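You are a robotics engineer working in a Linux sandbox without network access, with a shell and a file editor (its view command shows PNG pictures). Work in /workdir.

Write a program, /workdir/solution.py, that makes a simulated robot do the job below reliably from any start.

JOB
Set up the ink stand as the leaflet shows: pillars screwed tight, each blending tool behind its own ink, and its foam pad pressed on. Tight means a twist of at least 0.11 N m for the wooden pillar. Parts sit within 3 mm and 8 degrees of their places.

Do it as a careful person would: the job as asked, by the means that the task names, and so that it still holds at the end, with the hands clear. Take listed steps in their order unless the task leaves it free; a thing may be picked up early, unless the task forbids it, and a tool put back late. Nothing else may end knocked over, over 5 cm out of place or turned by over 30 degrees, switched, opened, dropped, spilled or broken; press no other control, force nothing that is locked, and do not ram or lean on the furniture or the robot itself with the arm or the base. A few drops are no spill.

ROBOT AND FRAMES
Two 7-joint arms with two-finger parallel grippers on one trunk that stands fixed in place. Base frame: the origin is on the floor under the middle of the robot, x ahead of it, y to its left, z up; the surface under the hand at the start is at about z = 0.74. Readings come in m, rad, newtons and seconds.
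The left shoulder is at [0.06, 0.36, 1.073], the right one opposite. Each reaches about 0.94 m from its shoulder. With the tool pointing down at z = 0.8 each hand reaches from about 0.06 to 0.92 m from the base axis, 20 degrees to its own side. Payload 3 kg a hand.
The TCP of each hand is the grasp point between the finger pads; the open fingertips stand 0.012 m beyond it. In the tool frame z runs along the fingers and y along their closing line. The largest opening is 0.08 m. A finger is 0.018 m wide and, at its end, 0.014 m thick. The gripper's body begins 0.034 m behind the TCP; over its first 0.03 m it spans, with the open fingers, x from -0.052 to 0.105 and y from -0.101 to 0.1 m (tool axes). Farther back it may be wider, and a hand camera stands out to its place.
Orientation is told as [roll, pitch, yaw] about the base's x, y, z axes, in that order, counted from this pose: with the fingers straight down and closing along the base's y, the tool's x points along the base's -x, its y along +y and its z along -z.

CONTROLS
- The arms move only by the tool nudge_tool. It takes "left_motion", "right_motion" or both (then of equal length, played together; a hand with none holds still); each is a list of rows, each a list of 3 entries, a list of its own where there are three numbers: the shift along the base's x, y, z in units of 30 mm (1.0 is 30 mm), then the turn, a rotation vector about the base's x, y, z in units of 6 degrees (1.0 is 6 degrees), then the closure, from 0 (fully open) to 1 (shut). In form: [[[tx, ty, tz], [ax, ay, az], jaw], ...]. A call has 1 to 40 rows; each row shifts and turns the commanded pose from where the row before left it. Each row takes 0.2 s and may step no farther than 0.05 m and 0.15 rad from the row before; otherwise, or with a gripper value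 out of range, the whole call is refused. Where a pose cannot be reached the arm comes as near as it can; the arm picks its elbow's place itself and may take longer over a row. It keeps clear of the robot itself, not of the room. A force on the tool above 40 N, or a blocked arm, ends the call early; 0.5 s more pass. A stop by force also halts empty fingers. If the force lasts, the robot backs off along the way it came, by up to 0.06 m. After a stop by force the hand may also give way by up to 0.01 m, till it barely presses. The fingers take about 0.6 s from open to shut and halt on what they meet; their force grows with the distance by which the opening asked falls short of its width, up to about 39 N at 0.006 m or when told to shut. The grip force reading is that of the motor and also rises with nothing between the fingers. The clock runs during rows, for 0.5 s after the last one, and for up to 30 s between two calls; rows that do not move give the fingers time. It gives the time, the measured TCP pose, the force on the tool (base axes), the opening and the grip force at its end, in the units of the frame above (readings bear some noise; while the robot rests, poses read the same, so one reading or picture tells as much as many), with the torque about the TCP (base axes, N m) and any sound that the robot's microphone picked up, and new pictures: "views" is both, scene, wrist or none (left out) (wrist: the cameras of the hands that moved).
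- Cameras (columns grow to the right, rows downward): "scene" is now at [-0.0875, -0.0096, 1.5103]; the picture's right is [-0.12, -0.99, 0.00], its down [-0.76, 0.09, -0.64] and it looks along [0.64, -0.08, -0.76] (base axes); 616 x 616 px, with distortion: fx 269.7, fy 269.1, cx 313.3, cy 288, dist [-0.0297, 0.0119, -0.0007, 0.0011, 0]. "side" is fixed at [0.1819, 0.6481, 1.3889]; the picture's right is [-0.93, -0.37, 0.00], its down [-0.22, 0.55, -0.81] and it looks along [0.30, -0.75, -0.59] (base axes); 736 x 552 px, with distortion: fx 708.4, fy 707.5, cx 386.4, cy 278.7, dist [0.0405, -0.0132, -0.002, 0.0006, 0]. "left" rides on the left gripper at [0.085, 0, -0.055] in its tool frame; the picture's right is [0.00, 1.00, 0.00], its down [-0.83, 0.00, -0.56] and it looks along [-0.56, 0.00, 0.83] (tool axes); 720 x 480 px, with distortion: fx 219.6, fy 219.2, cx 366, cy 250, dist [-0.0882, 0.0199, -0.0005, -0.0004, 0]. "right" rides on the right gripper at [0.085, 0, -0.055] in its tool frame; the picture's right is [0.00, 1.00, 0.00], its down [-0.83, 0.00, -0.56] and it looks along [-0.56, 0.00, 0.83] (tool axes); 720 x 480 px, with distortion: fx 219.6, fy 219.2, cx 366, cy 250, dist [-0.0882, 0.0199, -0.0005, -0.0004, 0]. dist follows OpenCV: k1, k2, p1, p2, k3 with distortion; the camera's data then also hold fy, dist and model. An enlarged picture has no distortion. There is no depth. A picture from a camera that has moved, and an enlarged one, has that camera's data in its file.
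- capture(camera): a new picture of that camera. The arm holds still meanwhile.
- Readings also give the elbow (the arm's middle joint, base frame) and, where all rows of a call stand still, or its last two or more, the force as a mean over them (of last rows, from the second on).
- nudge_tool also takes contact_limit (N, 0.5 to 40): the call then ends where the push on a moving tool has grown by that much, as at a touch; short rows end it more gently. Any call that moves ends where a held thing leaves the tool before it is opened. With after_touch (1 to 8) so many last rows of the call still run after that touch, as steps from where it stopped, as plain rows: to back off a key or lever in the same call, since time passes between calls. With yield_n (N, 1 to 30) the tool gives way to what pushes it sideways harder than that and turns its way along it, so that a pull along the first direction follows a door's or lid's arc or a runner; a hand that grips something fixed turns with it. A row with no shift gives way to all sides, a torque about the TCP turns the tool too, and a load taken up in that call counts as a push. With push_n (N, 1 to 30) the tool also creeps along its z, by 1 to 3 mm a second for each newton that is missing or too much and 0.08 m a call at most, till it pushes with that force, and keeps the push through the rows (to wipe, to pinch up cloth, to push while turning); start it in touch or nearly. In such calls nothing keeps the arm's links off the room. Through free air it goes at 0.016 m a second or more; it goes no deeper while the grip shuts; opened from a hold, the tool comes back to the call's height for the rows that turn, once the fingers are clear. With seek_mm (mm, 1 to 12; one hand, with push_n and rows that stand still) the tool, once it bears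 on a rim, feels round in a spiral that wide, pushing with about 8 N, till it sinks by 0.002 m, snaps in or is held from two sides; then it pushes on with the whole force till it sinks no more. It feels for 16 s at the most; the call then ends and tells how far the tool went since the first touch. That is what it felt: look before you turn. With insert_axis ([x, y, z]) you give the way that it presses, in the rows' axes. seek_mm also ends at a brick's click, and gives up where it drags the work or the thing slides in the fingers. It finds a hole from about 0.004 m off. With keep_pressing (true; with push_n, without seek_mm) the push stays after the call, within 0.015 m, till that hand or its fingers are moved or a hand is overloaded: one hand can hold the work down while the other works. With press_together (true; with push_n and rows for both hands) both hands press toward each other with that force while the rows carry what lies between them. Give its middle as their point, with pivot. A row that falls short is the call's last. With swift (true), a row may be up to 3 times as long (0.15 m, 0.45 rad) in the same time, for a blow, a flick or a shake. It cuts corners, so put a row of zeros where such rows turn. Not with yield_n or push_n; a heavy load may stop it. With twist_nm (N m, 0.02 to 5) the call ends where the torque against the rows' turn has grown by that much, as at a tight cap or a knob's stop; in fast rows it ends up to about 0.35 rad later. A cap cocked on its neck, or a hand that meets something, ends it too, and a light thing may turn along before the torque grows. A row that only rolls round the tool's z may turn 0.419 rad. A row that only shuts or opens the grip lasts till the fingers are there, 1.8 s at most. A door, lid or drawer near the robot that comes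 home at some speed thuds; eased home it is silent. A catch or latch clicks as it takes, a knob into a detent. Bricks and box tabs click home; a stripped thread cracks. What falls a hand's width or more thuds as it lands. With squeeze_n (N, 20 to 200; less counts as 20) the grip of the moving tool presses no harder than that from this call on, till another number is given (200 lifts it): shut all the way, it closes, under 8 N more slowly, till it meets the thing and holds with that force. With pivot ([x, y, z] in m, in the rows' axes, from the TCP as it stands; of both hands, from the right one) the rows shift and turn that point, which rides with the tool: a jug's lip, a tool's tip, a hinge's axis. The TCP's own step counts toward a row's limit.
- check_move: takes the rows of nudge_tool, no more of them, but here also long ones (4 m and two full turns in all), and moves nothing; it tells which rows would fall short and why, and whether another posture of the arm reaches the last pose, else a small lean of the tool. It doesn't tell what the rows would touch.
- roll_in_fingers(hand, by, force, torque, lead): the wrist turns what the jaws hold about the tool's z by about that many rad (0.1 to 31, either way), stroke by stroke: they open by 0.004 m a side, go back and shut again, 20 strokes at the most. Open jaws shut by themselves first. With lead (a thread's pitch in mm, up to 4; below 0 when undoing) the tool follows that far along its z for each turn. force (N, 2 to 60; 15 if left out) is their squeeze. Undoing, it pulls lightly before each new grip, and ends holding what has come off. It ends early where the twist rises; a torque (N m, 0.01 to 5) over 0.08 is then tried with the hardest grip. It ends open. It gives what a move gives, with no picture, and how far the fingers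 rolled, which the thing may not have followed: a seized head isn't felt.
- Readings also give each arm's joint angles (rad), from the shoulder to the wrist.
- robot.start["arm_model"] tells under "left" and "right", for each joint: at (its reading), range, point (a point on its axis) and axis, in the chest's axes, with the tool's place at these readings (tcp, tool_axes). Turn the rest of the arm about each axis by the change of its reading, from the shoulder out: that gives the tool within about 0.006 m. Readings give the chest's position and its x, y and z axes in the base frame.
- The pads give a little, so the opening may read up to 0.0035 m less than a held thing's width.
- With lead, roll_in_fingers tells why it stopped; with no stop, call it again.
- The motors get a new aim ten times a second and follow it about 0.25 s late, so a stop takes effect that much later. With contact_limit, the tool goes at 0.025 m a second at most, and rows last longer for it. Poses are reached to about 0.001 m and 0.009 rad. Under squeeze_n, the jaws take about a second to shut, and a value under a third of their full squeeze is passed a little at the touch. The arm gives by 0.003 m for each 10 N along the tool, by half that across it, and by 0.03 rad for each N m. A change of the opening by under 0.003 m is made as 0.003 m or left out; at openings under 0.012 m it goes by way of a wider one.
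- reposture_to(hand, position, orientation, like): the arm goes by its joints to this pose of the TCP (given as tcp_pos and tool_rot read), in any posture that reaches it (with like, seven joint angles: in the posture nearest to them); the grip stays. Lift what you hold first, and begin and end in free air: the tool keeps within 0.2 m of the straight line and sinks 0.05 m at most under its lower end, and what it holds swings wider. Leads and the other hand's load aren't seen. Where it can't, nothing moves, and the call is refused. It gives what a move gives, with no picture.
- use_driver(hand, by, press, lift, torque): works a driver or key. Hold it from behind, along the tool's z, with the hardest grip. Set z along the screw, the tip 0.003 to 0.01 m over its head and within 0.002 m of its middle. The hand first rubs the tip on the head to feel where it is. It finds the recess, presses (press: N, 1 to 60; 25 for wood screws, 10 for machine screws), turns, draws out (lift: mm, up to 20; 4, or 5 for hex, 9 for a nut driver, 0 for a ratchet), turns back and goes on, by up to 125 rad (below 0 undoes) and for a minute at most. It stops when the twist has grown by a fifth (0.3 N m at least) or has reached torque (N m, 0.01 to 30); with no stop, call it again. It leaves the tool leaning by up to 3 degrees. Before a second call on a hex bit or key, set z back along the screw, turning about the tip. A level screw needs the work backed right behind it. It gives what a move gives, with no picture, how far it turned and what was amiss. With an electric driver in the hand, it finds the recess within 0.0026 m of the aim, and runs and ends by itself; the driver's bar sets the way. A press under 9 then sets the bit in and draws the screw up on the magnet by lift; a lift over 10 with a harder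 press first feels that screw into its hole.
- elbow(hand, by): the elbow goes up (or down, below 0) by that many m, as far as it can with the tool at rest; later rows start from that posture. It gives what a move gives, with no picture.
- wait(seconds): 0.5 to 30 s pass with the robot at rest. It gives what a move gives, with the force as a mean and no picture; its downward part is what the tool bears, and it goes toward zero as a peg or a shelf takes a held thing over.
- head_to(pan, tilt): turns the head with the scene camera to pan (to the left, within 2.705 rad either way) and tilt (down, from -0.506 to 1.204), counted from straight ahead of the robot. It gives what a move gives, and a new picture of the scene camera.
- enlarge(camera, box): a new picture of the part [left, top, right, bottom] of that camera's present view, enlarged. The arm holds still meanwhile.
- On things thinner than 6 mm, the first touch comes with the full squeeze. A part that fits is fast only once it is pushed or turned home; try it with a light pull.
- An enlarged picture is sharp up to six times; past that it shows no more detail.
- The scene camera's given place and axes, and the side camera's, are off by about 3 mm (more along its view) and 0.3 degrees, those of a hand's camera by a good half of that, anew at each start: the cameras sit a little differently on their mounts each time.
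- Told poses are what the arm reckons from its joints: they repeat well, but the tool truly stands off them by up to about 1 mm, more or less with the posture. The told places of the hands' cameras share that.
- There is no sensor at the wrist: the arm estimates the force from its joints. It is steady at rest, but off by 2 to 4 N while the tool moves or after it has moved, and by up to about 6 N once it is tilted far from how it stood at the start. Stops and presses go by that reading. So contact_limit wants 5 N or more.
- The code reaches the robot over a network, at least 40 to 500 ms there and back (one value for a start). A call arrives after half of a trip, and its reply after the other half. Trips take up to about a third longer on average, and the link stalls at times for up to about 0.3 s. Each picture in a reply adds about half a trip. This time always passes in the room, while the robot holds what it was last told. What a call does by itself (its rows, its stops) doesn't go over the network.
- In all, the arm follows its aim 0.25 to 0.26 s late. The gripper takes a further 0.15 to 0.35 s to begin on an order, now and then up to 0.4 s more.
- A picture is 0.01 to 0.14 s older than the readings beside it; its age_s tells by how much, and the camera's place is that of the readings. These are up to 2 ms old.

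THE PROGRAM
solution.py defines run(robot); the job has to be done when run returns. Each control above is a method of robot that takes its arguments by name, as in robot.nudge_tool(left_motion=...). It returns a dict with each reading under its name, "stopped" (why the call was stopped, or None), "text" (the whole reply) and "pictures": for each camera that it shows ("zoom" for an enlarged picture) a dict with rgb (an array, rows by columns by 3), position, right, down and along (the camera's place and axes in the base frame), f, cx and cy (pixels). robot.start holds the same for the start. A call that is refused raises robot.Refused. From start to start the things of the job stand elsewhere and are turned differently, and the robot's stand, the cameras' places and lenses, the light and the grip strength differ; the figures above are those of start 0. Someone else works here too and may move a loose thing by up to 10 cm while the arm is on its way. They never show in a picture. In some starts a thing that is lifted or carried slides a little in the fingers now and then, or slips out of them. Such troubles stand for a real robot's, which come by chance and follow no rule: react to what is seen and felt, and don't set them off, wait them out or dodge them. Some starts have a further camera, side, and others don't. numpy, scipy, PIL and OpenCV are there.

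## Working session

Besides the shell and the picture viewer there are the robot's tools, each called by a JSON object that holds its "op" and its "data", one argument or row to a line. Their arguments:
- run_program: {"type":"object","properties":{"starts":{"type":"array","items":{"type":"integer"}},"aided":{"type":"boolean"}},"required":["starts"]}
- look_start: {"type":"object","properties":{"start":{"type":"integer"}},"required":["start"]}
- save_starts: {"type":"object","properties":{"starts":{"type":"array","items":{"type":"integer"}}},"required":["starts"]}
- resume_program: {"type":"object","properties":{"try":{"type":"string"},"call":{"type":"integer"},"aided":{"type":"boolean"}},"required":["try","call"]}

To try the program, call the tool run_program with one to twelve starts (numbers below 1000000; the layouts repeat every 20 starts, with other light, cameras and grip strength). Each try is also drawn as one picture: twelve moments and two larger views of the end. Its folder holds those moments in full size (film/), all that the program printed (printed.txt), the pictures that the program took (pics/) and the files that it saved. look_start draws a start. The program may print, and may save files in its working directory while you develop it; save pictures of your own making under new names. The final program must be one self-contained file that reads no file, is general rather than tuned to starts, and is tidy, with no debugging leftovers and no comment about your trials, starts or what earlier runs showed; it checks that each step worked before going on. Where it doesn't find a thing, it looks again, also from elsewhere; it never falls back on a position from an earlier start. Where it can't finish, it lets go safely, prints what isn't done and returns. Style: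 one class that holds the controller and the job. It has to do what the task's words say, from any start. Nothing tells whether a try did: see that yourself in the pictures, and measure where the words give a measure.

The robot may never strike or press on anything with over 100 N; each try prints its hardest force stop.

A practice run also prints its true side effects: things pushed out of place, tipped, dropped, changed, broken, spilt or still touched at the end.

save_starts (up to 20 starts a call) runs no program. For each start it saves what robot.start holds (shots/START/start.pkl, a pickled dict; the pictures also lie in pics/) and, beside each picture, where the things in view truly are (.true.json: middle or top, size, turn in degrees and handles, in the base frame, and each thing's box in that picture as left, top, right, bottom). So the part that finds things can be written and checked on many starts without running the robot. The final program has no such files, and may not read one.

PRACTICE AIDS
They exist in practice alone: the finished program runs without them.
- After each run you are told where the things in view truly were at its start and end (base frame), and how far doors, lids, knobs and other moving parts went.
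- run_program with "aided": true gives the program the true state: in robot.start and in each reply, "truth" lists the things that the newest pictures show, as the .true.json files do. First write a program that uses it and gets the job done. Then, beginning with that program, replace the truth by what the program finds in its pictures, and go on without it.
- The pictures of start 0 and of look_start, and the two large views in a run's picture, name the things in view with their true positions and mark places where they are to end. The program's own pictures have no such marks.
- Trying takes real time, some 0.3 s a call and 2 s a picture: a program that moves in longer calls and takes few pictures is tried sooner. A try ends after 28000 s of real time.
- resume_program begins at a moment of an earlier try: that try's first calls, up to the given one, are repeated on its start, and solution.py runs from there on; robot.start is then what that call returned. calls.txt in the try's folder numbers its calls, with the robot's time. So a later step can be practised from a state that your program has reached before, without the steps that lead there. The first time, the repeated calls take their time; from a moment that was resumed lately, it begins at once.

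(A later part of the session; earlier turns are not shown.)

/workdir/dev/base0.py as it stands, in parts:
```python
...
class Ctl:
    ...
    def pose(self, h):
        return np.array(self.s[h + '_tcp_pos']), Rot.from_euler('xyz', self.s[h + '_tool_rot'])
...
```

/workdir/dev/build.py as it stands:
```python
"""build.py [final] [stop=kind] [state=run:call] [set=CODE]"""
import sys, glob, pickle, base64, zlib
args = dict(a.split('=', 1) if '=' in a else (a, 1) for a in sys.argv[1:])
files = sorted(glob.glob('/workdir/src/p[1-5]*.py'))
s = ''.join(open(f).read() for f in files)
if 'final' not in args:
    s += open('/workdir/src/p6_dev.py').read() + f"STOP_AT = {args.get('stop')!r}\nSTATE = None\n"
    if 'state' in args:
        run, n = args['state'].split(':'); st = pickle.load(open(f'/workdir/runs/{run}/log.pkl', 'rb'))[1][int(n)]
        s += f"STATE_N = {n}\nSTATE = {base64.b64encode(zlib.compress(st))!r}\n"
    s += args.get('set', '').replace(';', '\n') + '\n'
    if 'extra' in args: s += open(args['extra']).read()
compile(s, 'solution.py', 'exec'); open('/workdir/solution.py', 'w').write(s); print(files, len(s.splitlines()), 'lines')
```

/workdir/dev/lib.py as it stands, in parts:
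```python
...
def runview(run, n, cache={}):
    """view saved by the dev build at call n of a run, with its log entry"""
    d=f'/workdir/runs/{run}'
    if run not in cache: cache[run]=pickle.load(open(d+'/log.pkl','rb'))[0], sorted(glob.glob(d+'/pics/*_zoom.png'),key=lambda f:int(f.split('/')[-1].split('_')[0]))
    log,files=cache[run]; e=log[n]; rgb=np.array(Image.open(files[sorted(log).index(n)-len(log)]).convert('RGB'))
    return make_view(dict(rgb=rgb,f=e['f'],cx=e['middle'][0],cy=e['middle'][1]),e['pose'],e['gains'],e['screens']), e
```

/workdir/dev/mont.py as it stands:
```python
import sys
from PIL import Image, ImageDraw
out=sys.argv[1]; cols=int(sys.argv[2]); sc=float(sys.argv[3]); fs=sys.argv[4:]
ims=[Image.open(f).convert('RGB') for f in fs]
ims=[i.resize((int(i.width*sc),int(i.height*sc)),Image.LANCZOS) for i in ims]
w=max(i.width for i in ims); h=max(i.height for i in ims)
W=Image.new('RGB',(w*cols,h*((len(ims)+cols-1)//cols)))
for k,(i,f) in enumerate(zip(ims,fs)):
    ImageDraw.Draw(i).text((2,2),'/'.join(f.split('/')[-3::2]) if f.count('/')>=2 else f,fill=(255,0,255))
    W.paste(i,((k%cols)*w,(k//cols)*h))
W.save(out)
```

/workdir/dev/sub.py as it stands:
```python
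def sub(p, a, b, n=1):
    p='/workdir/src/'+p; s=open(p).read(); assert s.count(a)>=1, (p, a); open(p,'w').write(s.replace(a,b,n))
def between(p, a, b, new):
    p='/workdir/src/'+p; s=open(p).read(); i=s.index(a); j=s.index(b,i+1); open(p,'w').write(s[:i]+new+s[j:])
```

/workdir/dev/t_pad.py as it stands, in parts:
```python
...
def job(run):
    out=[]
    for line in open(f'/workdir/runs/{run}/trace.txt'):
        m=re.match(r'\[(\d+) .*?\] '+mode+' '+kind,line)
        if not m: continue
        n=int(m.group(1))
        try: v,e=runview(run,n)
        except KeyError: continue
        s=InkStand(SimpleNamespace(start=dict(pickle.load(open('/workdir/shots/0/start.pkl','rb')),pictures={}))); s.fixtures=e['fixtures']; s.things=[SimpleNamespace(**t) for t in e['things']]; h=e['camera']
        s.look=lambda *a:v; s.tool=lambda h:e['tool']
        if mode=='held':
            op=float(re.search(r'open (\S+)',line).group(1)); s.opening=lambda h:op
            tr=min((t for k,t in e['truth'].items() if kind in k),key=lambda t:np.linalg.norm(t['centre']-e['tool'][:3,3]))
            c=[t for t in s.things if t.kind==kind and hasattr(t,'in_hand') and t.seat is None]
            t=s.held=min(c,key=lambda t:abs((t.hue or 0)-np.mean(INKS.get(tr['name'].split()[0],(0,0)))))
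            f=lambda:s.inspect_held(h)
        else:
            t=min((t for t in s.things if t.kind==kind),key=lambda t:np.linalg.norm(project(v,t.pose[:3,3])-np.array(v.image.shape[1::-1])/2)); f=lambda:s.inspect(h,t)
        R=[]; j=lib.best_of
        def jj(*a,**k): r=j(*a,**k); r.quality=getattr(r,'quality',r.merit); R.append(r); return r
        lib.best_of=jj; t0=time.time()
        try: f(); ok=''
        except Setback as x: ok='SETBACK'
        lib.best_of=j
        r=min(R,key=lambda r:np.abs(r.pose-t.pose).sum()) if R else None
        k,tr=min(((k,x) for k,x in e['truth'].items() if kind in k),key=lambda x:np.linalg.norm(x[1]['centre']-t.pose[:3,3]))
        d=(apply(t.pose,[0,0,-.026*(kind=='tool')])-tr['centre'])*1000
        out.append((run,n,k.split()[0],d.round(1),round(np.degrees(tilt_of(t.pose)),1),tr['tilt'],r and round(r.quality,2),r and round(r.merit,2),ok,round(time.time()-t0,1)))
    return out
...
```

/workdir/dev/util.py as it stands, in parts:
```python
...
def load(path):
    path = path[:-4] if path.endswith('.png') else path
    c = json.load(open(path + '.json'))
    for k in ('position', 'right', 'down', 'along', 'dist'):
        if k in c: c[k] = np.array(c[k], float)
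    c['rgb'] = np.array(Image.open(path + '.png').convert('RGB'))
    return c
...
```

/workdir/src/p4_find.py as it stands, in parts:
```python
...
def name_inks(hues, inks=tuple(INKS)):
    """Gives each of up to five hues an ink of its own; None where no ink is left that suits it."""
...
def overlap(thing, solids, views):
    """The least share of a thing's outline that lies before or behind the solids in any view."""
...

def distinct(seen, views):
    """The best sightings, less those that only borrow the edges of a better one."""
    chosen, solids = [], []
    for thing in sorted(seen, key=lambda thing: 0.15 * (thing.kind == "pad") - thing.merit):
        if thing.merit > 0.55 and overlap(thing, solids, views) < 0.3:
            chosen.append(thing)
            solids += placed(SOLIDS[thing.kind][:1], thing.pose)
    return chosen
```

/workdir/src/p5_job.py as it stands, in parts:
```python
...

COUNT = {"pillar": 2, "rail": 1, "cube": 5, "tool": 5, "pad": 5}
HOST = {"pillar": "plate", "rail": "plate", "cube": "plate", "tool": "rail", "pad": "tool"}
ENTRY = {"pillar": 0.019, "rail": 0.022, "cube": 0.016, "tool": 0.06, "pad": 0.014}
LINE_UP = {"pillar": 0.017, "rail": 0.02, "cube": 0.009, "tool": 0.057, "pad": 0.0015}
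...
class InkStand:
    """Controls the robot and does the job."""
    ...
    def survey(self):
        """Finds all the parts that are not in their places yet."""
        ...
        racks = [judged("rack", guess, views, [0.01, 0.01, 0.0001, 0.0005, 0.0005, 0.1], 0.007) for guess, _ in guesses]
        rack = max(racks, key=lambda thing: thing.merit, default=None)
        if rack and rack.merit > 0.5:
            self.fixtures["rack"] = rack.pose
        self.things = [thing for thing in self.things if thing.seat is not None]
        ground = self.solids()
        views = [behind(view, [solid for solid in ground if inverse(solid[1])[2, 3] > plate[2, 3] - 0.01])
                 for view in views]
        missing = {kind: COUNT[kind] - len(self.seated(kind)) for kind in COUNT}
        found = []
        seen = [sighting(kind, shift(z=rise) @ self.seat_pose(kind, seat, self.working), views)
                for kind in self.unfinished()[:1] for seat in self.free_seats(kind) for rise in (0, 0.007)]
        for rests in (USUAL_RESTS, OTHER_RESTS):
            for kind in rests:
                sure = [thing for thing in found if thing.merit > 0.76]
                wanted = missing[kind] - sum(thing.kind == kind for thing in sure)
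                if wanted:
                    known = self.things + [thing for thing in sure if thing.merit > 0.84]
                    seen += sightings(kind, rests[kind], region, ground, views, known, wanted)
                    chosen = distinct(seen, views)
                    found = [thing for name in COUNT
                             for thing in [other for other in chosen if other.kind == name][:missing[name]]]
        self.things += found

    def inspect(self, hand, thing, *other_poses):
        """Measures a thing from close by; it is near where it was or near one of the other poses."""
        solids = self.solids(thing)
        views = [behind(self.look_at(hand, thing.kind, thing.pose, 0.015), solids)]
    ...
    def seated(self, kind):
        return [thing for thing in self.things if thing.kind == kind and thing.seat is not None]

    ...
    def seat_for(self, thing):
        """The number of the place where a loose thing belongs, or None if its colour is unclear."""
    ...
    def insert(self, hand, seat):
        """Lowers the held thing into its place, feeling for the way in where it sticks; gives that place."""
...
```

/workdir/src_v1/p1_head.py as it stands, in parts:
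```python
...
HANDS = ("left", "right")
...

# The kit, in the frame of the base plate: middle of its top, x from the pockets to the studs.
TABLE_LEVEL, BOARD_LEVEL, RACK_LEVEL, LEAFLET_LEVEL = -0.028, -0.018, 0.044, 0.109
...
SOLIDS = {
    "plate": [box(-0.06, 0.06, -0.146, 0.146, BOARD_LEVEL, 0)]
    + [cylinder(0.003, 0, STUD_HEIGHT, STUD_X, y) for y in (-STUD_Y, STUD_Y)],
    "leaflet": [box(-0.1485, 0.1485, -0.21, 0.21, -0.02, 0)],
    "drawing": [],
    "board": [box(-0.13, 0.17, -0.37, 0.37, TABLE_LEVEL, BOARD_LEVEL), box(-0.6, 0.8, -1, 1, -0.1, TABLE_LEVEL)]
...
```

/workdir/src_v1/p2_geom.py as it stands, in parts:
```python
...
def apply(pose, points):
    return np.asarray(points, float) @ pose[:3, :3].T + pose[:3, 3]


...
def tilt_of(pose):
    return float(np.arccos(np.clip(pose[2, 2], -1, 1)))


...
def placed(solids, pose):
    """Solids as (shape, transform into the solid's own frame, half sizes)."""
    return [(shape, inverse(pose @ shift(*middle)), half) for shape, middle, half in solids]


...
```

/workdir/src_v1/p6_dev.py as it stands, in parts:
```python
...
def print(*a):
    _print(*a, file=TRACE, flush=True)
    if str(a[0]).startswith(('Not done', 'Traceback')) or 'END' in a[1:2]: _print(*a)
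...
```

{"op": "run_program", "data": {
  "starts": [45,54,42,50]
}}

```text
start 45: the program ran to its end; ended at 1377 s after 714 calls; force stops 0; side effects: none; picture: runs/022_start45/film.png
truly, at the start (base frame, m): five hole rail middle [0.705, -0.08, 0.764], turned -90.0 degrees; brown ink cube middle [0.56, -0.423, 0.76], turned -173.0 degrees; brown blending tool middle [0.64, 0.175, 0.793], turned -90.0 degrees; brown foam pad middle [0.555, 0.19, 0.755], turned -90.0 degrees; blue ink cube middle [0.638, -0.459, 0.757], turned 52.0 degrees; blue blending tool middle [0.7, 0.15, 0.793], turned -90.0 degrees; blue foam pad middle [0.485, 0.22, 0.755], turned -90.0 degrees; green ink cube middle [0.477, -0.189, 0.76], turned -15.0 degrees; green blending tool middle [0.7, 0.2, 0.793], turned -90.0 degrees; green foam pad middle [0.539, 0.247, 0.755], turned -76.0 degrees; red ink cube middle [0.66, -0.356, 0.76], turned 117.0 degrees; red blending tool middle [0.64, 0.225, 0.793], turned -90.0 degrees; red foam pad middle [0.485, 0.16, 0.755], turned -90.0 degrees; yellow ink cube middle [0.491, -0.441, 0.76], turned -71.0 degrees; yellow blending tool middle [0.7, 0.25, 0.793], turned -90.0 degrees; yellow foam pad middle [0.555, 0.13, 0.755], turned -90.0 degrees
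truly, at the end (base frame, m): five hole rail middle [0.605, -0.079, 0.838], turned -90.0 degrees; brown ink cube middle [0.543, 0.007, 0.771], turned 180.0 degrees; brown blending tool middle [0.605, 0.009, 0.824], turned -89.0 degrees; brown foam pad middle [0.604, 0.009, 0.863], turned -61.0 degrees; blue ink cube middle [0.544, -0.036, 0.771], turned 0.0 degrees; blue blending tool middle [0.605, -0.035, 0.824], turned -135.0 degrees; blue foam pad middle [0.605, -0.035, 0.863], turned -91.0 degrees; green ink cube middle [0.543, -0.081, 0.771], turned 0.0 degrees; green blending tool middle [0.604, -0.079, 0.824], turned -91.0 degrees; green foam pad middle [0.604, -0.078, 0.863], turned -72.0 degrees; red ink cube middle [0.544, -0.124, 0.771], turned 89.0 degrees; red blending tool middle [0.605, -0.124, 0.824], turned -90.0 degrees; red foam pad middle [0.605, -0.124, 0.863], turned -90.0 degrees; yellow ink cube middle [0.544, -0.168, 0.771], turned 180.0 degrees; yellow blending tool middle [0.605, -0.167, 0.824], turned -90.0 degrees; yellow foam pad middle [0.605, -0.167, 0.863], turned -45.0 degrees
Setback: stopped in row 3 (right hand): the held thing left the tool; the commanded pose is now the measured one
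Setback: no tool can be found and gripped
Setback: the pad is not where it was
Setback: the pad is not in the fingers
Setback: there is no way to grip the pad

start 54: the program ran to its end; ended at 1014 s after 537 calls; force stops 0; side effects: none; picture: runs/022_start54/film.png
truly, at the start (base frame, m): five hole rail middle [0.705, 0.07, 0.764], turned -90.0 degrees; brown ink cube middle [0.461, -0.234, 0.76], turned 79.0 degrees; brown blending tool middle [0.64, 0.325, 0.793], turned -90.0 degrees; brown foam pad middle [0.555, 0.34, 0.755], turned -90.0 degrees; blue ink cube middle [0.476, -0.043, 0.76], turned -176.0 degrees; blue blending tool middle [0.7, 0.3, 0.793], turned -90.0 degrees; blue foam pad middle [0.485, 0.37, 0.755], turned -90.0 degrees; green ink cube middle [0.431, -0.292, 0.756], turned 58.0 degrees; green blending tool middle [0.7, 0.35, 0.793], turned -90.0 degrees; green foam pad middle [0.536, 0.389, 0.755], turned -96.0 degrees; red ink cube middle [0.637, -0.116, 0.76], turned 176.0 degrees; red blending tool middle [0.64, 0.375, 0.793], turned -90.0 degrees; red foam pad middle [0.465, 0.3, 0.755], turned -89.0 degrees; yellow ink cube middle [0.702, -0.29, 0.76], turned -44.0 degrees; yellow blending tool middle [0.7, 0.4, 0.793], turned -90.0 degrees; yellow foam pad middle [0.555, 0.28, 0.755], turned -90.0 degrees
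truly, at the end (base frame, m): five hole rail middle [0.605, 0.07, 0.838], turned -90.0 degrees; brown ink cube middle [0.544, 0.157, 0.771], turned 0.0 degrees; brown blending tool middle [0.605, 0.158, 0.824], turned -90.0 degrees; brown foam pad middle [0.605, 0.158, 0.863], turned -140.0 degrees; blue ink cube middle [0.543, 0.113, 0.771], turned -180.0 degrees; blue blending tool middle [0.605, 0.114, 0.824], turned -90.0 degrees; blue foam pad middle [0.605, 0.115, 0.863], turned -90.0 degrees; green ink cube middle [0.542, 0.07, 0.771], turned 89.0 degrees; green blending tool middle [0.606, 0.069, 0.824], turned -90.0 degrees; green foam pad middle [0.606, 0.069, 0.863], turned -111.0 degrees; red ink cube middle [0.542, 0.025, 0.771], turned 90.0 degrees; red blending tool middle [0.605, 0.025, 0.824], turned -90.0 degrees; red foam pad middle [0.605, 0.026, 0.863], turned -90.0 degrees; yellow ink cube middle [0.543, -0.018, 0.771], turned -90.0 degrees; yellow blending tool middle [0.605, -0.019, 0.824], turned -90.0 degrees; yellow foam pad middle [0.605, -0.019, 0.863], turned -135.0 degrees
Setback: the cube is not where it was

start 42: the program ran to its end; ended at 940 s after 498 calls; force stops 0; side effects: none; picture: runs/022_start42/film.png
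truly, at the start (base frame, m): five hole rail middle [0.705, 0.02, 0.764], turned -90.0 degrees; brown ink cube middle [0.584, -0.163, 0.76], turned 100.0 degrees; brown blending tool middle [0.64, 0.275, 0.793], turned -90.0 degrees; brown foam pad middle [0.555, 0.29, 0.755], turned -90.0 degrees; blue ink cube middle [0.466, -0.159, 0.76], turned -51.0 degrees; blue blending tool middle [0.7, 0.25, 0.793], turned -90.0 degrees; blue foam pad middle [0.485, 0.32, 0.755], turned -90.0 degrees; green ink cube middle [0.432, -0.259, 0.755], turned -2.0 degrees; green blending tool middle [0.7, 0.3, 0.793], turned -90.0 degrees; green foam pad middle [0.555, 0.35, 0.755], turned -90.0 degrees; red ink cube middle [0.543, -0.25, 0.76], turned -77.0 degrees; red blending tool middle [0.64, 0.325, 0.793], turned -90.0 degrees; red foam pad middle [0.485, 0.26, 0.755], turned -90.0 degrees; yellow ink cube middle [0.667, -0.162, 0.76], turned -90.0 degrees; yellow blending tool middle [0.7, 0.35, 0.793], turned -90.0 degrees; yellow foam pad middle [0.548, 0.224, 0.755], turned -166.0 degrees
truly, at the end (base frame, m): five hole rail middle [0.606, 0.019, 0.838], turned -90.0 degrees; brown ink cube middle [0.544, 0.108, 0.771], turned 0.0 degrees; brown blending tool middle [0.606, 0.107, 0.824], turned -90.0 degrees; brown foam pad middle [0.606, 0.107, 0.863], turned -135.0 degrees; blue ink cube middle [0.543, 0.063, 0.771], turned -179.0 degrees; blue blending tool middle [0.606, 0.062, 0.824], turned -90.0 degrees; blue foam pad middle [0.606, 0.063, 0.863], turned -84.0 degrees; green ink cube middle [0.543, 0.02, 0.771], turned 180.0 degrees; green blending tool middle [0.606, 0.018, 0.824], turned -89.0 degrees; green foam pad middle [0.607, 0.019, 0.863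], turned -105.0 degrees; red ink cube middle [0.543, -0.024, 0.771], turned -90.0 degrees; red blending tool middle [0.606, -0.026, 0.824], turned -90.0 degrees; red foam pad middle [0.607, -0.025, 0.863], turned -105.0 degrees; yellow ink cube middle [0.543, -0.069, 0.771], turned 180.0 degrees; yellow blending tool middle [0.606, -0.07, 0.824], turned -91.0 degrees; yellow foam pad middle [0.606, -0.069, 0.863], turned 148.0 degrees

start 50: the program ran to its end; ended at 1271 s after 586 calls; force stops 0; side effects: none; picture: runs/022_start50/film.png
truly, at the start (base frame, m): five hole rail middle [0.705, -0.03, 0.764], turned -90.0 degrees; brown ink cube middle [0.621, -0.32, 0.76], turned -54.0 degrees; brown blending tool middle [0.64, 0.225, 0.793], turned -90.0 degrees; brown foam pad middle [0.555, 0.24, 0.755], turned -90.0 degrees; blue ink cube middle [0.662, -0.41, 0.757], turned 30.0 degrees; blue blending tool middle [0.7, 0.2, 0.793], turned -90.0 degrees; blue foam pad middle [0.485, 0.27, 0.755], turned -90.0 degrees; green ink cube middle [0.648, -0.238, 0.76], turned -22.0 degrees; green blending tool middle [0.7, 0.25, 0.793], turned -90.0 degrees; green foam pad middle [0.555, 0.3, 0.755], turned -90.0 degrees; red ink cube middle [0.569, -0.226, 0.76], turned -15.0 degrees; red blending tool middle [0.64, 0.275, 0.793], turned -90.0 degrees; red foam pad middle [0.471, 0.199, 0.755], turned -46.0 degrees; yellow ink cube middle [0.485, -0.27, 0.76], turned -80.0 degrees; yellow blending tool middle [0.7, 0.3, 0.793], turned -90.0 degrees; yellow foam pad middle [0.559, 0.163, 0.755], turned -109.0 degrees
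truly, at the end (base frame, m): five hole rail middle [0.606, -0.03, 0.838], turned -90.0 degrees; brown ink cube middle [0.543, 0.058, 0.771], turned -90.0 degrees; brown blending tool middle [0.606, 0.057, 0.824], turned -90.0 degrees; brown foam pad middle [0.607, 0.057, 0.863], turned -135.0 degrees; blue ink cube middle [0.543, 0.013, 0.771], turned 90.0 degrees; blue blending tool middle [0.606, 0.013, 0.824], turned -90.0 degrees; blue foam pad middle [0.606, 0.013, 0.863], turned -90.0 degrees; green ink cube middle [0.544, -0.03, 0.771], turned -90.0 degrees; green blending tool middle [0.606, -0.03, 0.824], turned -90.0 degrees; green foam pad middle [0.606, -0.03, 0.863], turned -106.0 degrees; red ink cube middle [0.544, -0.074, 0.771], turned -90.0 degrees; red blending tool middle [0.606, -0.075, 0.824], turned -90.0 degrees; red foam pad middle [0.606, -0.075, 0.863], turned -46.0 degrees; yellow ink cube middle [0.543, -0.118, 0.771], turned -180.0 degrees; yellow blending tool middle [0.606, -0.118, 0.824], turned -90.0 degrees; yellow foam pad middle [0.608, -0.118, 0.863], turned -145.0 degrees
Setback: the pillar is not where it was
```

View /workdir/runs/022_start45/film.png

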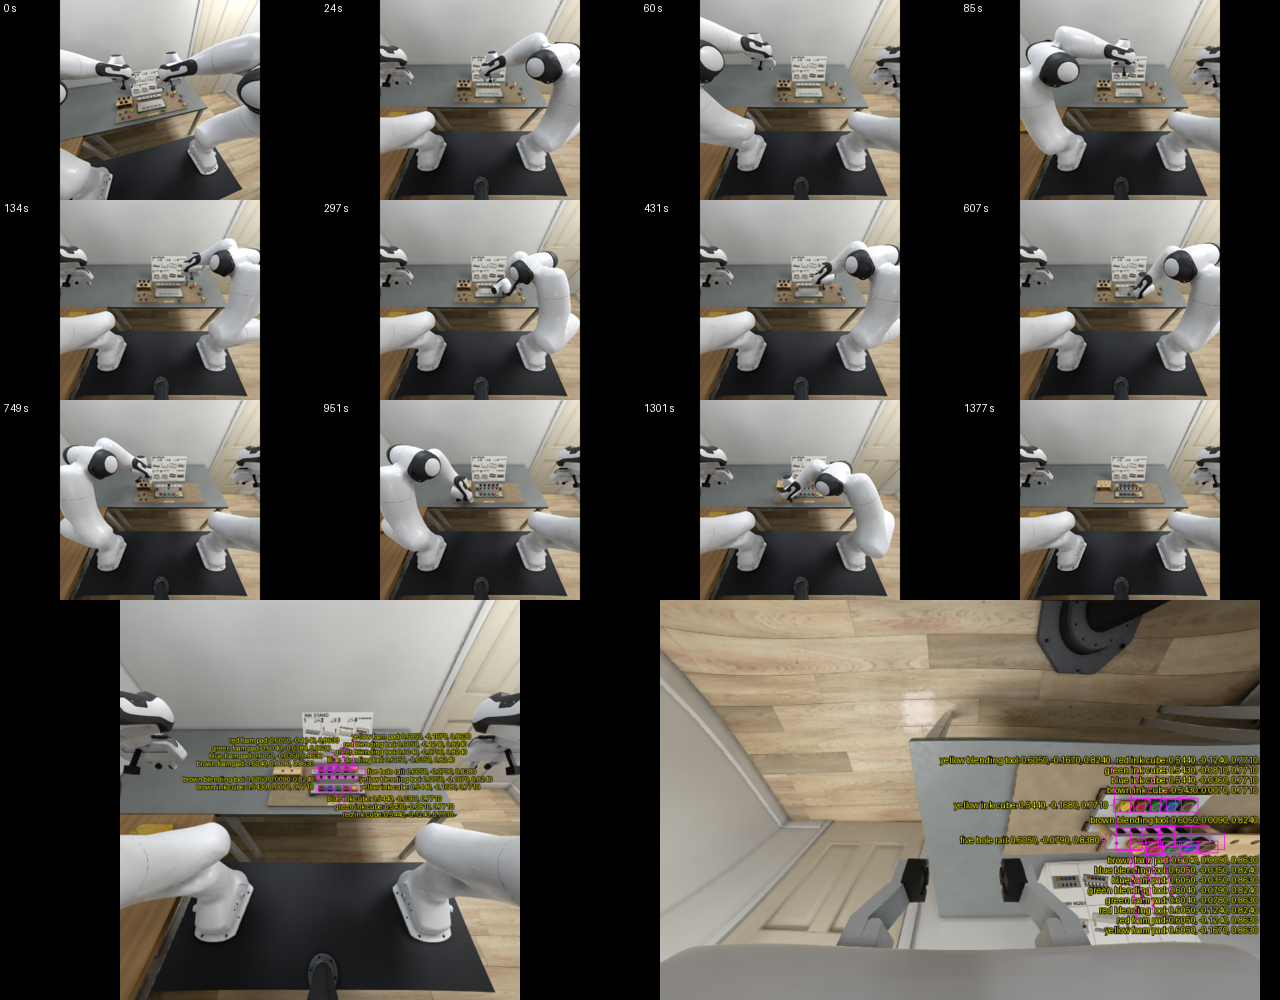

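```bash
cd /workdir; cp -r src src_v2; ls runs/022_start45 runs/022_start45/pics | tr '\n' ' ' | sed 's/_zoom.png//g; s/[0-9]*_zoom.json //g' | cut -c1-1500
```

```text
runs/022_start45: calls.txt film film.png pics printed.txt solution.py  runs/022_start45/pics: 000_left.json 000_left.png 000_right.json 000_right.png 000_scene.json 000_scene.png 000_side.json 000_side.png 009_scene.json 009_scene.png 010 011 012 019 024 029 033 039 044 048 060 065 069 074 079 084 089 098 107 121 125 136 147 156 171 175 187 191 195 204 209 213 218 226 238 247 255 263 267 275 282 286 294 301 308 319 328 332 340 346 358 366 372 376 385 394 398 407 418 422 430 438 443 447 451 460 464 468 478 486 493 497 506 512 519 523 531 538 545 549 557 565 567 573 579 586 590 595 599 603 610 614 619 623 634 638 642 652 656 660 666 671 676 680 689 693 697 703 712 718 725 729 737 743 750 754 759 
```

```bash
cd /workdir && python dev/build.py && python dev/mont.py pics/m.png 4 0.4 $(for n in 565 567 573 579 586 623 634 638 642 680 689 693; do echo runs/022_start45/pics/${n}_zoom.png; done); sed -n 500,640p runs/022_start45/calls.txt | grep enlarge | awk '{printf "%s:%s ", $1,$2}'
```

```text
['/workdir/src/p1_head.py', '/workdir/src/p2_geom.py', '/workdir/src/p3_vision.py', '/workdir/src/p4_find.py', '/workdir/src/p4b_hand.py', '/workdir/src/p5_job.py'] 1702 lines
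503:1013.6 507:1019.6 515:1032.6 523:1041.5 525:1044.7 531:1054.1 536:1059.7 543:1069.7 547:1076.3 552:1084.1 556:1089.3 560:1094.4 567:1103.6 571:1108.2 575:1113.0 579:1137.4 590:1156.5 594:1161.4 598:1165.8 607:1181.0 611:1185.8 615:1189.9 621:1220.1 626:1229.0 630:1233.7 634:1239.1 
```

View /workdir/pics/m.png

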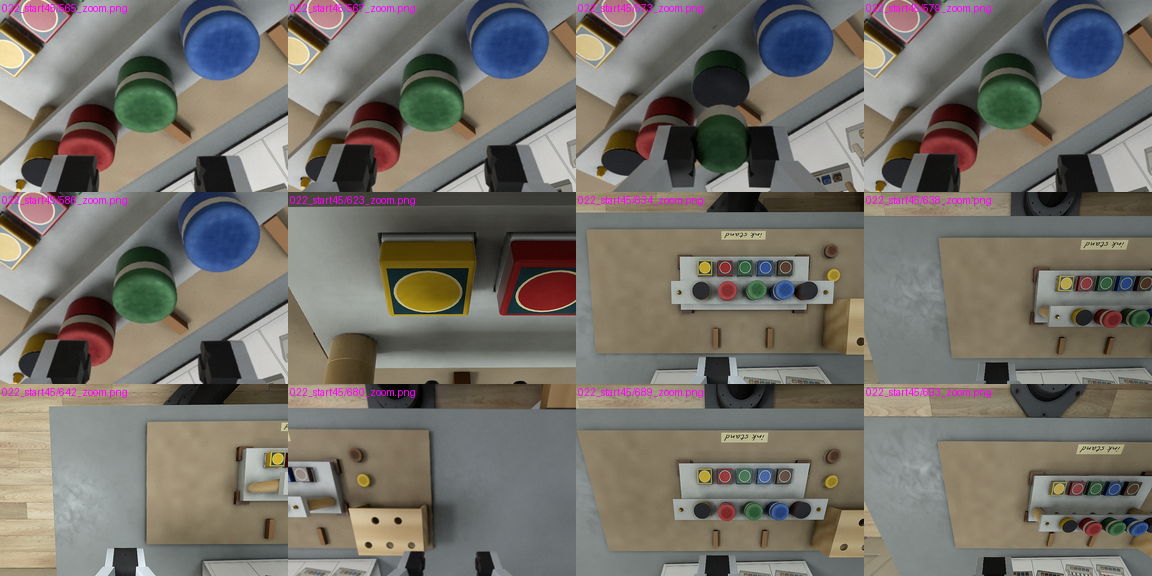

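```bash
cd /workdir && python dev/mont.py pics/m.png 4 0.4 $(for n in 590 595 599 603 610 614 623 652 666 671 703 712; do echo runs/022_start45/pics/${n}_zoom.png; done); for n in 590 623 666 703; do python -c "
import json;d=json.load(open('runs/022_start45/pics/${n}_zoom.json'));print($n,d['position'],d['along'])"; done
```

```text
590 [0.4683, 0.1946, 0.8542] [0.5605, 0.0045, -0.8282]
623 [0.4456, -0.1666, 0.8545] [0.8122, 0.0009, -0.5834]
666 [0.4441, -0.1633, 0.8537] [0.8109, -0.0005, -0.5852]
703 [0.415, 0.1046, 0.8547] [0.545, 0.1498, -0.825]
```

View /workdir/pics/m.png

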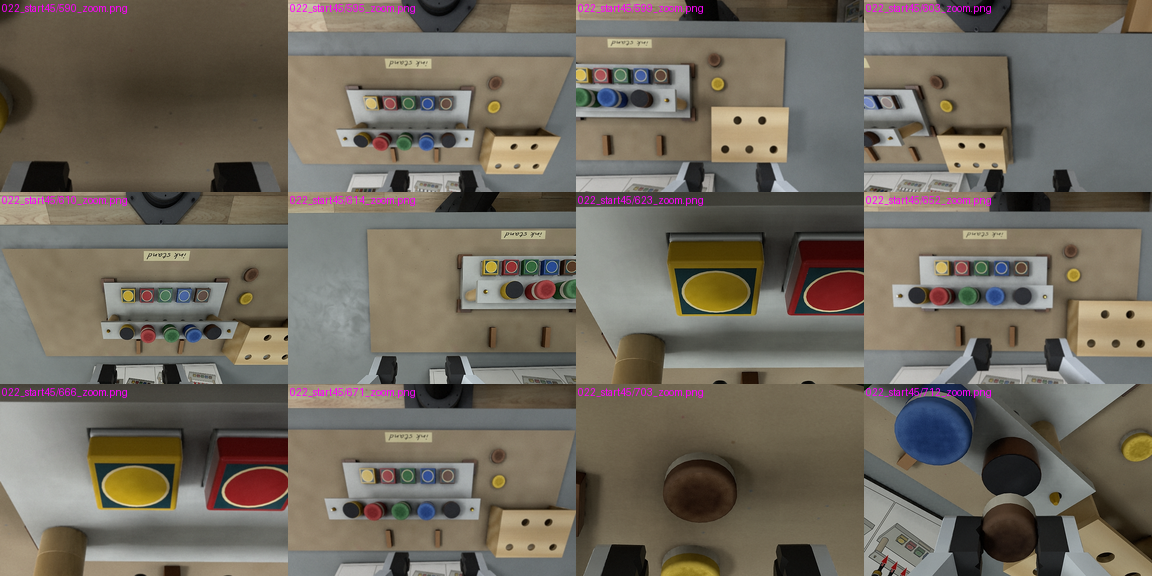

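```bash
cd /workdir && cat dev/lib.py dev/show.py dev/t_find.py | cut -c1-260; grep -c " survey " runs/0{14,16,19,20,21}*/trace.txt | tr '\n' ' ' | sed 's/runs\///g; s/\/trace.txt//g'; for d in runs/0{12,14,16,19,20,21}*; do awk -v d=$(basename $d) '/ADVANCE/{n++} / held /{if(match($0,/change \[[^]]*\]/)){s=substr($0,RSTART+8,RLENGTH-9); split(s,a,", "); m=sqrt(a[1]^2+a[2]^2+a[3]^2); if(m>3) printf "%s:%d:%s:%.0f ", d,n,$5,m}}' $d/trace.txt; done
```

```text
import sys, glob
sys.path.insert(0, '/workdir/dev')
from util import *
for f in sorted(glob.glob('/workdir/src/p[1-5]*.py')): exec(compile(open(f).read(), f, 'exec'))
def draw(view, items, crop=None, size=360):
    im = np.clip(view.image, 0, 255).astype(np.uint8).copy(); sc=1; off=np.zeros(2)
    if crop is not None:
        c = project(view, crop[0]); z = apply(inverse(view.pose), crop[0])[2]; h = crop[1] * view.f / z
        sc = size / (2 * h); off = c - h
        im = cv2.warpAffine(im, np.array([[sc, 0, -off[0] * sc], [0, sc, -off[1] * sc]]), (size, size), flags=cv2.INTER_CUBIC)
    for kind, pose in items:
        for p in (outline(kind, pose, view).pixels - off) * sc: cv2.circle(im, tuple(int(round(x * 8)) for x in p), 6, (255, 0, 255), -1, cv2.LINE_AA, 3)
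    return im
def true_plate(T): return shift(*(np.array(T['five hole rail']['centre']) + [-0.13, 0, 0.004]))
R0=np.diag([-1.,1,-1])
MOUNT0=frame(np.column_stack([[0,1,0],[-0.82727,0,-0.56181],[-0.56181,0,0.82727]]),[0.085,0,-0.055])
def tool_of(p):
    h=p['hand']; return frame(Rotation.from_euler('xyz',p['reading'][h+'_tool_rot']).as_matrix()@R0,p['reading'][h+'_tcp_pos'])
def grey_gains(views, plate):
    pts=apply(plate,[(x,y,0) for x in np.linspace(0,.05,6) for y in np.linspace(-.1,.1,15)])
    c=np.concatenate([sample(smoothed(v,2),project(v,pts)) for v in views]); c=c[c.max(1)<=max(245,np.percentile(c.max(1),20))]
    m=np.median(c/c.mean(1,keepdims=True),0); return 1/m
def dataset(i):
    import os
    log,T=loadlog(f'/workdir/data/{i}'); P=true_plate(T); V={}; fn=f'/tmp/cal{i}.pkl'
    if not os.path.exists(fn):
        cal={}
        for h in HANDS:
            views=[make_view(log[f'cal_{h}_{k}'],tool_of(log[f'cal_{h}_{k}'])@MOUNT0) for k in range(4)]
            pl,c,q=fit_mount(P,views); cal[h]=(pl,c,grey_gains(views,pl))
        pickle.dump(cal,open(fn,'wb'))
    cal=pickle.load(open(fn,'rb'))
    for k,p in log.items():
        if p.get('hand') in HANDS: V[k]=make_view(p,tool_of(p)@MOUNT0@cal[p['hand']][1],cal[p['hand']][2]); V[k].tool=tool_of(p)
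    return V,T,{h:cal[h][0] for h in HANDS},log
def runview(run, n, cache={}):
    """view saved by the dev build at call n of a run, with its log entry"""
    d=f'/workdir/runs/{run}'
    if run not in cache: cache[run]=pickle.load(open(d+'/log.pkl','rb'))[0], sorted(glob.glob(d+'/pics/*_zoom.png'),key=lambda f:int(f.split('/')[-1].split('_')[0]))
    log,files=cache[run]; e=log[n]; rgb=np.array(Image.open(files[sorted(log).index(n)-len(log)]).convert('RGB'))
    return make_view(dict(rgb=rgb,f=e['f'],cx=e['middle'][0],cy=e['middle'][1]),e['pose'],e['gains'],e['screens']), e
"""show.py scale cols run:n,n,... : pictures at those calls with the poses the program had right after"""
import sys; sys.path.insert(0,'/workdir/dev')
from lib import *
ims=[];lab=[]
for a in sys.argv[3:]:
    run,ns=a.split(':'); log=pickle.load(open(f'/workdir/runs/{run}/log.pkl','rb'))[0]
    for n in map(int,ns.split(',')):
        v,e=runview(run,n); ims.append(draw(v,e.get('result',[]))); lab.append(f'{run}:{n}')
mont(ims,int(sys.argv[2]),sc=float(sys.argv[1]),labels=lab)
"""offline survey of the recorded layouts; saves data/N/world.pkl"""
import sys,time; sys.path.insert(0,'/workdir/dev')
from lib import *
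from multiprocessing import Pool
cv2.setNumThreads(1)
def job(i):
    V,T,PL,log=dataset(i); t=time.time(); P=PL['right']
    s=InkStand(SimpleNamespace(start=dict(pictures={}))); s.plates=PL
    p=log['leaflet']; view=make_view(p,camera_pose(p)); view=make_view(p,camera_pose(p),grey_gains([view],P))
    leaflet,q=find_flat("leaflet",[P[:3,:3]@spin(z=a)@spin(y=-np.pi/3) for a in np.linspace(-.4,.4,17)],tiles(P@shift(z=LEAFLET_LEVEL),(.15,.5),(-.35,.35),.01),.01,view)
    s.fixtures=dict(plate=P,board=P,leaflet=leaflet)
    s.overviews=lambda h:[V[k] for k in V if k.startswith('over_'+h) or k=='cal_right_0' and h=='right']
    s.survey(); out=f'{i} {time.time()-t:.0f}s leaflet {q:.2f} rack {"rack" in s.fixtures}'
    for kind in COUNT:
        L=s.loose(kind); errs=[min([np.linalg.norm(x.pose[:3,3]-t['centre']-UP*.0265*(kind=='tool')) for n,t in T.items() if kind in n],default=0) for x in L]
        out+=f' | {kind} {len(L)} {L[-1].merit:.2f} {max(errs)*1000:.0f}mm'
    pickle.dump((s.fixtures,s.things,T),open(f'/workdir/data/{i}/world.pkl','wb'))
    return out
with Pool(2) as p:
    for o in p.imap(job,map(int,sys.argv[1:])): print(o)
014_start1:1 014_start10:1 014_start2:1 014_start3:1 014_start4:4 014_start6:3 014_start7:4 014_start9:2 016_start11:1 016_start12:1 016_start13:2 016_start14:2 016_start15:7 016_start17:2 016_start18:3 016_start19:12 019_start15:4 019_start19:7 019_start24:4 019_start28:12 020_start20:2 020_start27:9 020_start28:1 020_start33:10 020_start36:1 020_start38:1 021_start22:1 021_start25:1 021_start27:3 021_start33:1 021_start34:1 021_start37:1 012_start0:21:pad:7 012_start0:23:pad:3 014_start6:18:pad:4 014_start7:2:pillar:3 016_start17:17:pad:4 019_start15:9:cube:4 019_start15:9:cube:5 019_start15:11:cube:9 019_start15:11:cube:10 019_start24:8:cube:8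 019_start24:9:cube:12 019_start24:9:cube:5 019_start28:10:cube:6 019_start28:13:cube:3 019_start28:14:cube:3 019_start28:14:cube:3 021_start27:1:pillar:21 021_start33:11:tool:4 021_start33:19:pad:4 
```

```bash
cd /workdir && cat > dev/t_survey.py <<'E'
"""t_survey.py [-v] runglob[:call]... : replays logged surveys and compares with the logged truth"""
import sys,time,re; sys.path.insert(0,'/workdir/dev')
import lib
from lib import *
from multiprocessing import Pool
cv2.setNumThreads(1); VERB='-v' in sys.argv
def cases(a):
    g,_,only=a.partition(':')
    for d in sorted(glob.glob('/workdir/runs/'+g)):
        ns=[int(m) for m in re.findall(r'^\[(\d+) .*?\] survey',open(d+'/trace.txt').read(),re.M)]
        for n in (ns[1:5] if only=='later' else ns[:1] if only=='first' else [int(only)] if only else ns[:5]): yield d.split('/')[-1],n
def setup(run,n):
    log=pickle.load(open(f'/workdir/runs/{run}/log.pkl','rb'))[0]
    ks=[k for k in sorted(log) if k<=n and log[k]['camera'] in HANDS and log[k]['pose'][2,3]>1.05][-6:]
    V=[runview(run,k) for k in ks]; e=V[-1][1]
    s=InkStand(SimpleNamespace(start=dict(pickle.load(open('/workdir/shots/0/start.pkl','rb')),pictures={})))
    s.fixtures=dict(e['fixtures']); s.plates=dict.fromkeys(HANDS,s.fixtures['plate']); s.working='right'; s.order='brown blue green red yellow'.split()
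    s.things=[SimpleNamespace(**t) for t in e['things']]
    s.overviews=lambda h:[v for v,x in V if x['camera']==h]
    return s,V,e['truth']
def job(c):
    s,V,T=setup(*c); t=time.time(); s.survey(); out=[]; low=1
    mid=lambda x:apply(x.pose,[0,0,-.0265*(x.kind=='tool')])
    for x in s.things:
        if x.seat is None:
            d,n=min([(np.linalg.norm(mid(x)-t_['centre']),n) for n,t_ in T.items() if x.kind in n],default=(0,'')); low=min(low,x.merit)
            if d>.008 or VERB or (x.kind=='pillar' and x.merit<.7): out.append(f"{'PHANTOM ' if d>.008 else ''}{x.kind} m{x.merit:.2f} h{x.hue and round(x.hue)} {(apply(inverse(s.fixtures['plate']),x.pose[:3,3])*1000).round().astype(int).tolist()} t{np.degrees(tilt_of(x.pose)):.0f}")
    for n,t_ in T.items():
        if any(k in n for k in COUNT) and not any(x.kind in n and np.linalg.norm(mid(x)-t_['centre'])<.008 for x in s.things): out.append('MISS '+n+str((apply(inverse(s.fixtures['plate']),t_['centre'])*1000).round().astype(int).tolist())+f"t{t_['tilt']}")
    if sum(x.kind=='pillar' for x in s.things)<2: out.append('MISS pillar')
    return c,time.time()-t,low,out
if __name__=='__main__':
    C=[c for a in sys.argv[1:] if a!='-v' for c in cases(a)]; ts=[]; lows=[]
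    with Pool(2) as p:
        for c,t,low,o in p.imap(job,C):
            ts.append(t); lows.append(low)
            if o: print(*c,'; '.join(o),flush=True)
    print(len(C),'surveys; seconds',np.percentile(ts,[50,100]).round(),'lowest merits',np.sort(lows)[:8].round(2))
E
OMP_NUM_THREADS=1 timeout 560 python dev/t_survey.py '014*:later' '016*:later' '019*:later' '020*:later' '021*:later' 2>&1 | cut -c1-300
```

```text
016_start15 156 pillar m0.63 hNone [109, 362, 6] t89
016_start18 254 PHANTOM pad m0.84 h3 [-33, -40, 13] t2; MISS yellow foam pad[-20, 210, -13]t0
016_start19 233 PHANTOM cube m0.61 h41 [-31, -67, 13] t68; MISS blue ink cube[-119, -379, -11]t23
016_start19 250 PHANTOM cube m0.56 h34 [-114, 1, -3] t85; MISS blue ink cube[-119, -379, -11]t23
```

```bash
cd /workdir && PYTHONPATH=dev python - <<'E'
from sub import *
s=open('src/p4_find.py').read(); i=s.index('def distinct(')
open('src/p4_find.py','w').write(s[:i]+'''def distinct(seen, seated, views):
    """The best sightings of the missing things, less those that only borrow the edges of another thing."""
    chosen = []
    for thing in sorted(seen, key=lambda thing: 0.15 * (thing.kind == "pad") - thing.merit):
        fellows = [other.hue for other in seated + chosen + [thing] if other.kind == thing.kind]
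        rivals = chosen + [other for other in seated if other.kind != HOST[thing.kind]
                           and None not in (other.hue, thing.hue) and abs(other.hue - thing.hue) < 20]
        solids = [solid for other in rivals for solid in placed(SOLIDS[other.kind][:1], other.pose)]
        if thing.merit > 0.55 and len(fellows) <= COUNT[thing.kind] and None not in name_inks(fellows) \\
                and overlap(thing, solids, views) < 0.3:
            chosen.append(thing)
    return chosen
''')
sub('p5_job.py','''COUNT = {"pillar": 2, "rail": 1, "cube": 5, "tool": 5, "pad": 5}
HOST = {"pillar": "plate", "rail": "plate", "cube": "plate", "tool": "rail", "pad": "tool"}
''','')
sub('p1_head.py','''# The kit, in the frame''','''# The parts in the leaflet's order, and what each is put on.
COUNT = {"pillar": 2, "rail": 1, "cube": 5, "tool": 5, "pad": 5}
HOST = {"pillar": "plate", "rail": "plate", "cube": "plate", "tool": "rail", "pad": "tool"}

# The kit, in the frame''')
sub('p5_job.py','''        missing = {kind: COUNT[kind] - len(self.seated(kind)) for kind in COUNT}
''','')
sub('p5_job.py','''                wanted = missing[kind] - sum(thing.kind == kind for thing in sure)
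''','''                wanted = COUNT[kind] - sum(thing.kind == kind for thing in self.things + sure)
''')
sub('p5_job.py','''                    chosen = distinct(seen, views)
                    found = [thing for name in COUNT
                             for thing in [other for other in chosen if other.kind == name][:missing[name]]]
''','''                    found = distinct(seen, self.things, views)
''')
E
grep -h "^     \(cube\|tool\|pad\)" runs/0{14,16,19,20,21}*/trace.txt | awk '$2>0.7{for(i=1;i<=NF;i++) if($i=="|") print $1,$(i+1),$3}' | sort -k1,2 -k3n | awk '{k=$1" "$2; if(!(k in lo)){lo[k]=$3}; hi[k]=$3} END{for(k in lo) print k,lo[k],hi[k]}' | sort | tr '\n' ';'; echo; grep -h "\] inspect \(cube\|tool\|pad\)" runs/0{14,16,19,20,21}*/trace.txt | awk '$6>0.6{for(i=1;i<=NF;i++) if($i=="|") print $5,$(i+1),$7}' | sort -k1,2 -k3n | awk '{k=$1" "$2; if(!(k in lo)){lo[k]=$3}; hi[k]=$3} END{for(k in lo) print k,lo[k],hi[k]}' | sort | tr '\n' ';'
```

```text
cube blue 215 226;cube brown 17 43;cube green None 136;cube red -3 7;cube yellow 41 51;pad blue 218 223;pad brown 23 25;pad green 117 129;pad red -1 1;pad yellow 3 128;tool blue 219 245;tool brown 23 31;tool green 65 95;tool red None 13;tool yellow 39 42;
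cube blue 220 224;cube brown 15 26;cube green 113 131;cube red -2 2;cube yellow 44 48;pad blue 219 221;pad brown 23 28;pad green 111 128;pad red -1 3;pad yellow 44 47;tool blue 221 238;tool brown 20 27;tool green 75 130;tool red 1 10;tool yellow 41 44;
```

```bash
cd /workdir && grep -n "distinct" src/*.py; grep "^     cube [0-9.]* \(3[2-9]\|4.\) .*brown\|^     pad [0-9.]* \(.\|1..\) .*yellow\|^     \(cube\|tool\) [0-9.]* None" runs/0{14,16,19,20,21}*/trace.txt | cut -c6-140 | head; (OMP_NUM_THREADS=1 python dev/t_survey.py '016_start18' '019*' '020*' '021*' > /tmp/sv.txt 2>&1; cut -c1-300 /tmp/sv.txt)
```

```text
src/p4_find.py:266:def distinct(seen, seated, views):
src/p5_job.py:246:                    found = distinct(seen, self.things, views)
016_start18/trace.txt:     pad 0.84 3 [392.2, -120.1, 781.8] tilt 2.4 yaw -0.0 | yellow err [-12.8, -250.1, 26.8] t0
016_start19/trace.txt:     cube 0.84 43 [469.5, -410.5, 754.2] tilt 27.5 yaw 0.7 | brown err [0.5, -0.5, -1.8] t28
016_start19/trace.txt:     pad 0.79 128 [390.3, -24.8, 780.8] tilt 3.6 yaw 0.0 | yellow err [-24.7, -194.8, 25.8] t0
016_start19/trace.txt:     cube 0.76 None [392.7, -46.2, 771.3] tilt 163.3 yaw -179.0 | green err [-0.3, -16.2, 0.3] t0
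016_start19/trace.txt:     cube 0.7 None [392.0, 14.6, 770.9] tilt 174.9 yaw -176.7 | brown err [-2.0, -43.4, -0.1] t0
019_start19/trace.txt:     cube 0.84 34 [468.9, -410.5, 754.1] tilt 25.9 yaw 0.5 | brown err [-0.1, -0.5, -1.9] t28
019_start28/trace.txt:     tool 0.75 None [215.3, 323.8, 748.8] tilt 18.0 yaw 0.9 | red err [-282.5, 50.8, -68.9] t0
Still running in the background as job /tmp/bash_jobs.1000/ed2f9712af09 (pid 8849).
```

```bash
cd /workdir && cut -c1-300 /tmp/sv.txt; kill -- -$(cat /tmp/bash_jobs.1000/ed2f9712af09/pid); PYTHONPATH=dev python - <<'E'
from sub import *
sub('p4_find.py','''        fellows = [other.hue for other in seated + chosen + [thing] if other.kind == thing.kind]
''','''        missing = COUNT[thing.kind] - sum(other.kind == thing.kind for other in seated + chosen)
''')
sub('p4_find.py','''        if thing.merit > 0.55 and len(fellows) <= COUNT[thing.kind] and None not in name_inks(fellows) \\
                and overlap(thing, solids, views) < 0.3:
''','''        if missing and thing.merit > 0.55 and overlap(thing, solids, views) < 0.3:
''')
sub('p5_job.py','''        self.things += found
''','''        self.things += found
        for thing in found:
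            if self.seat_for(thing) is None:
                thing.hue = None
''')
E
(OMP_NUM_THREADS=1 timeout 570 python dev/t_survey.py '016_start18:254' '016_start19:first' '021*:later' '019_start28:later' '020_start20:later' 2>&1 | cut -c1-300)
```

```text
9 surveys; seconds [41. 54.] lowest merits [0.75 0.77 0.79 0.8  0.8  0.82 0.83 0.83]
```

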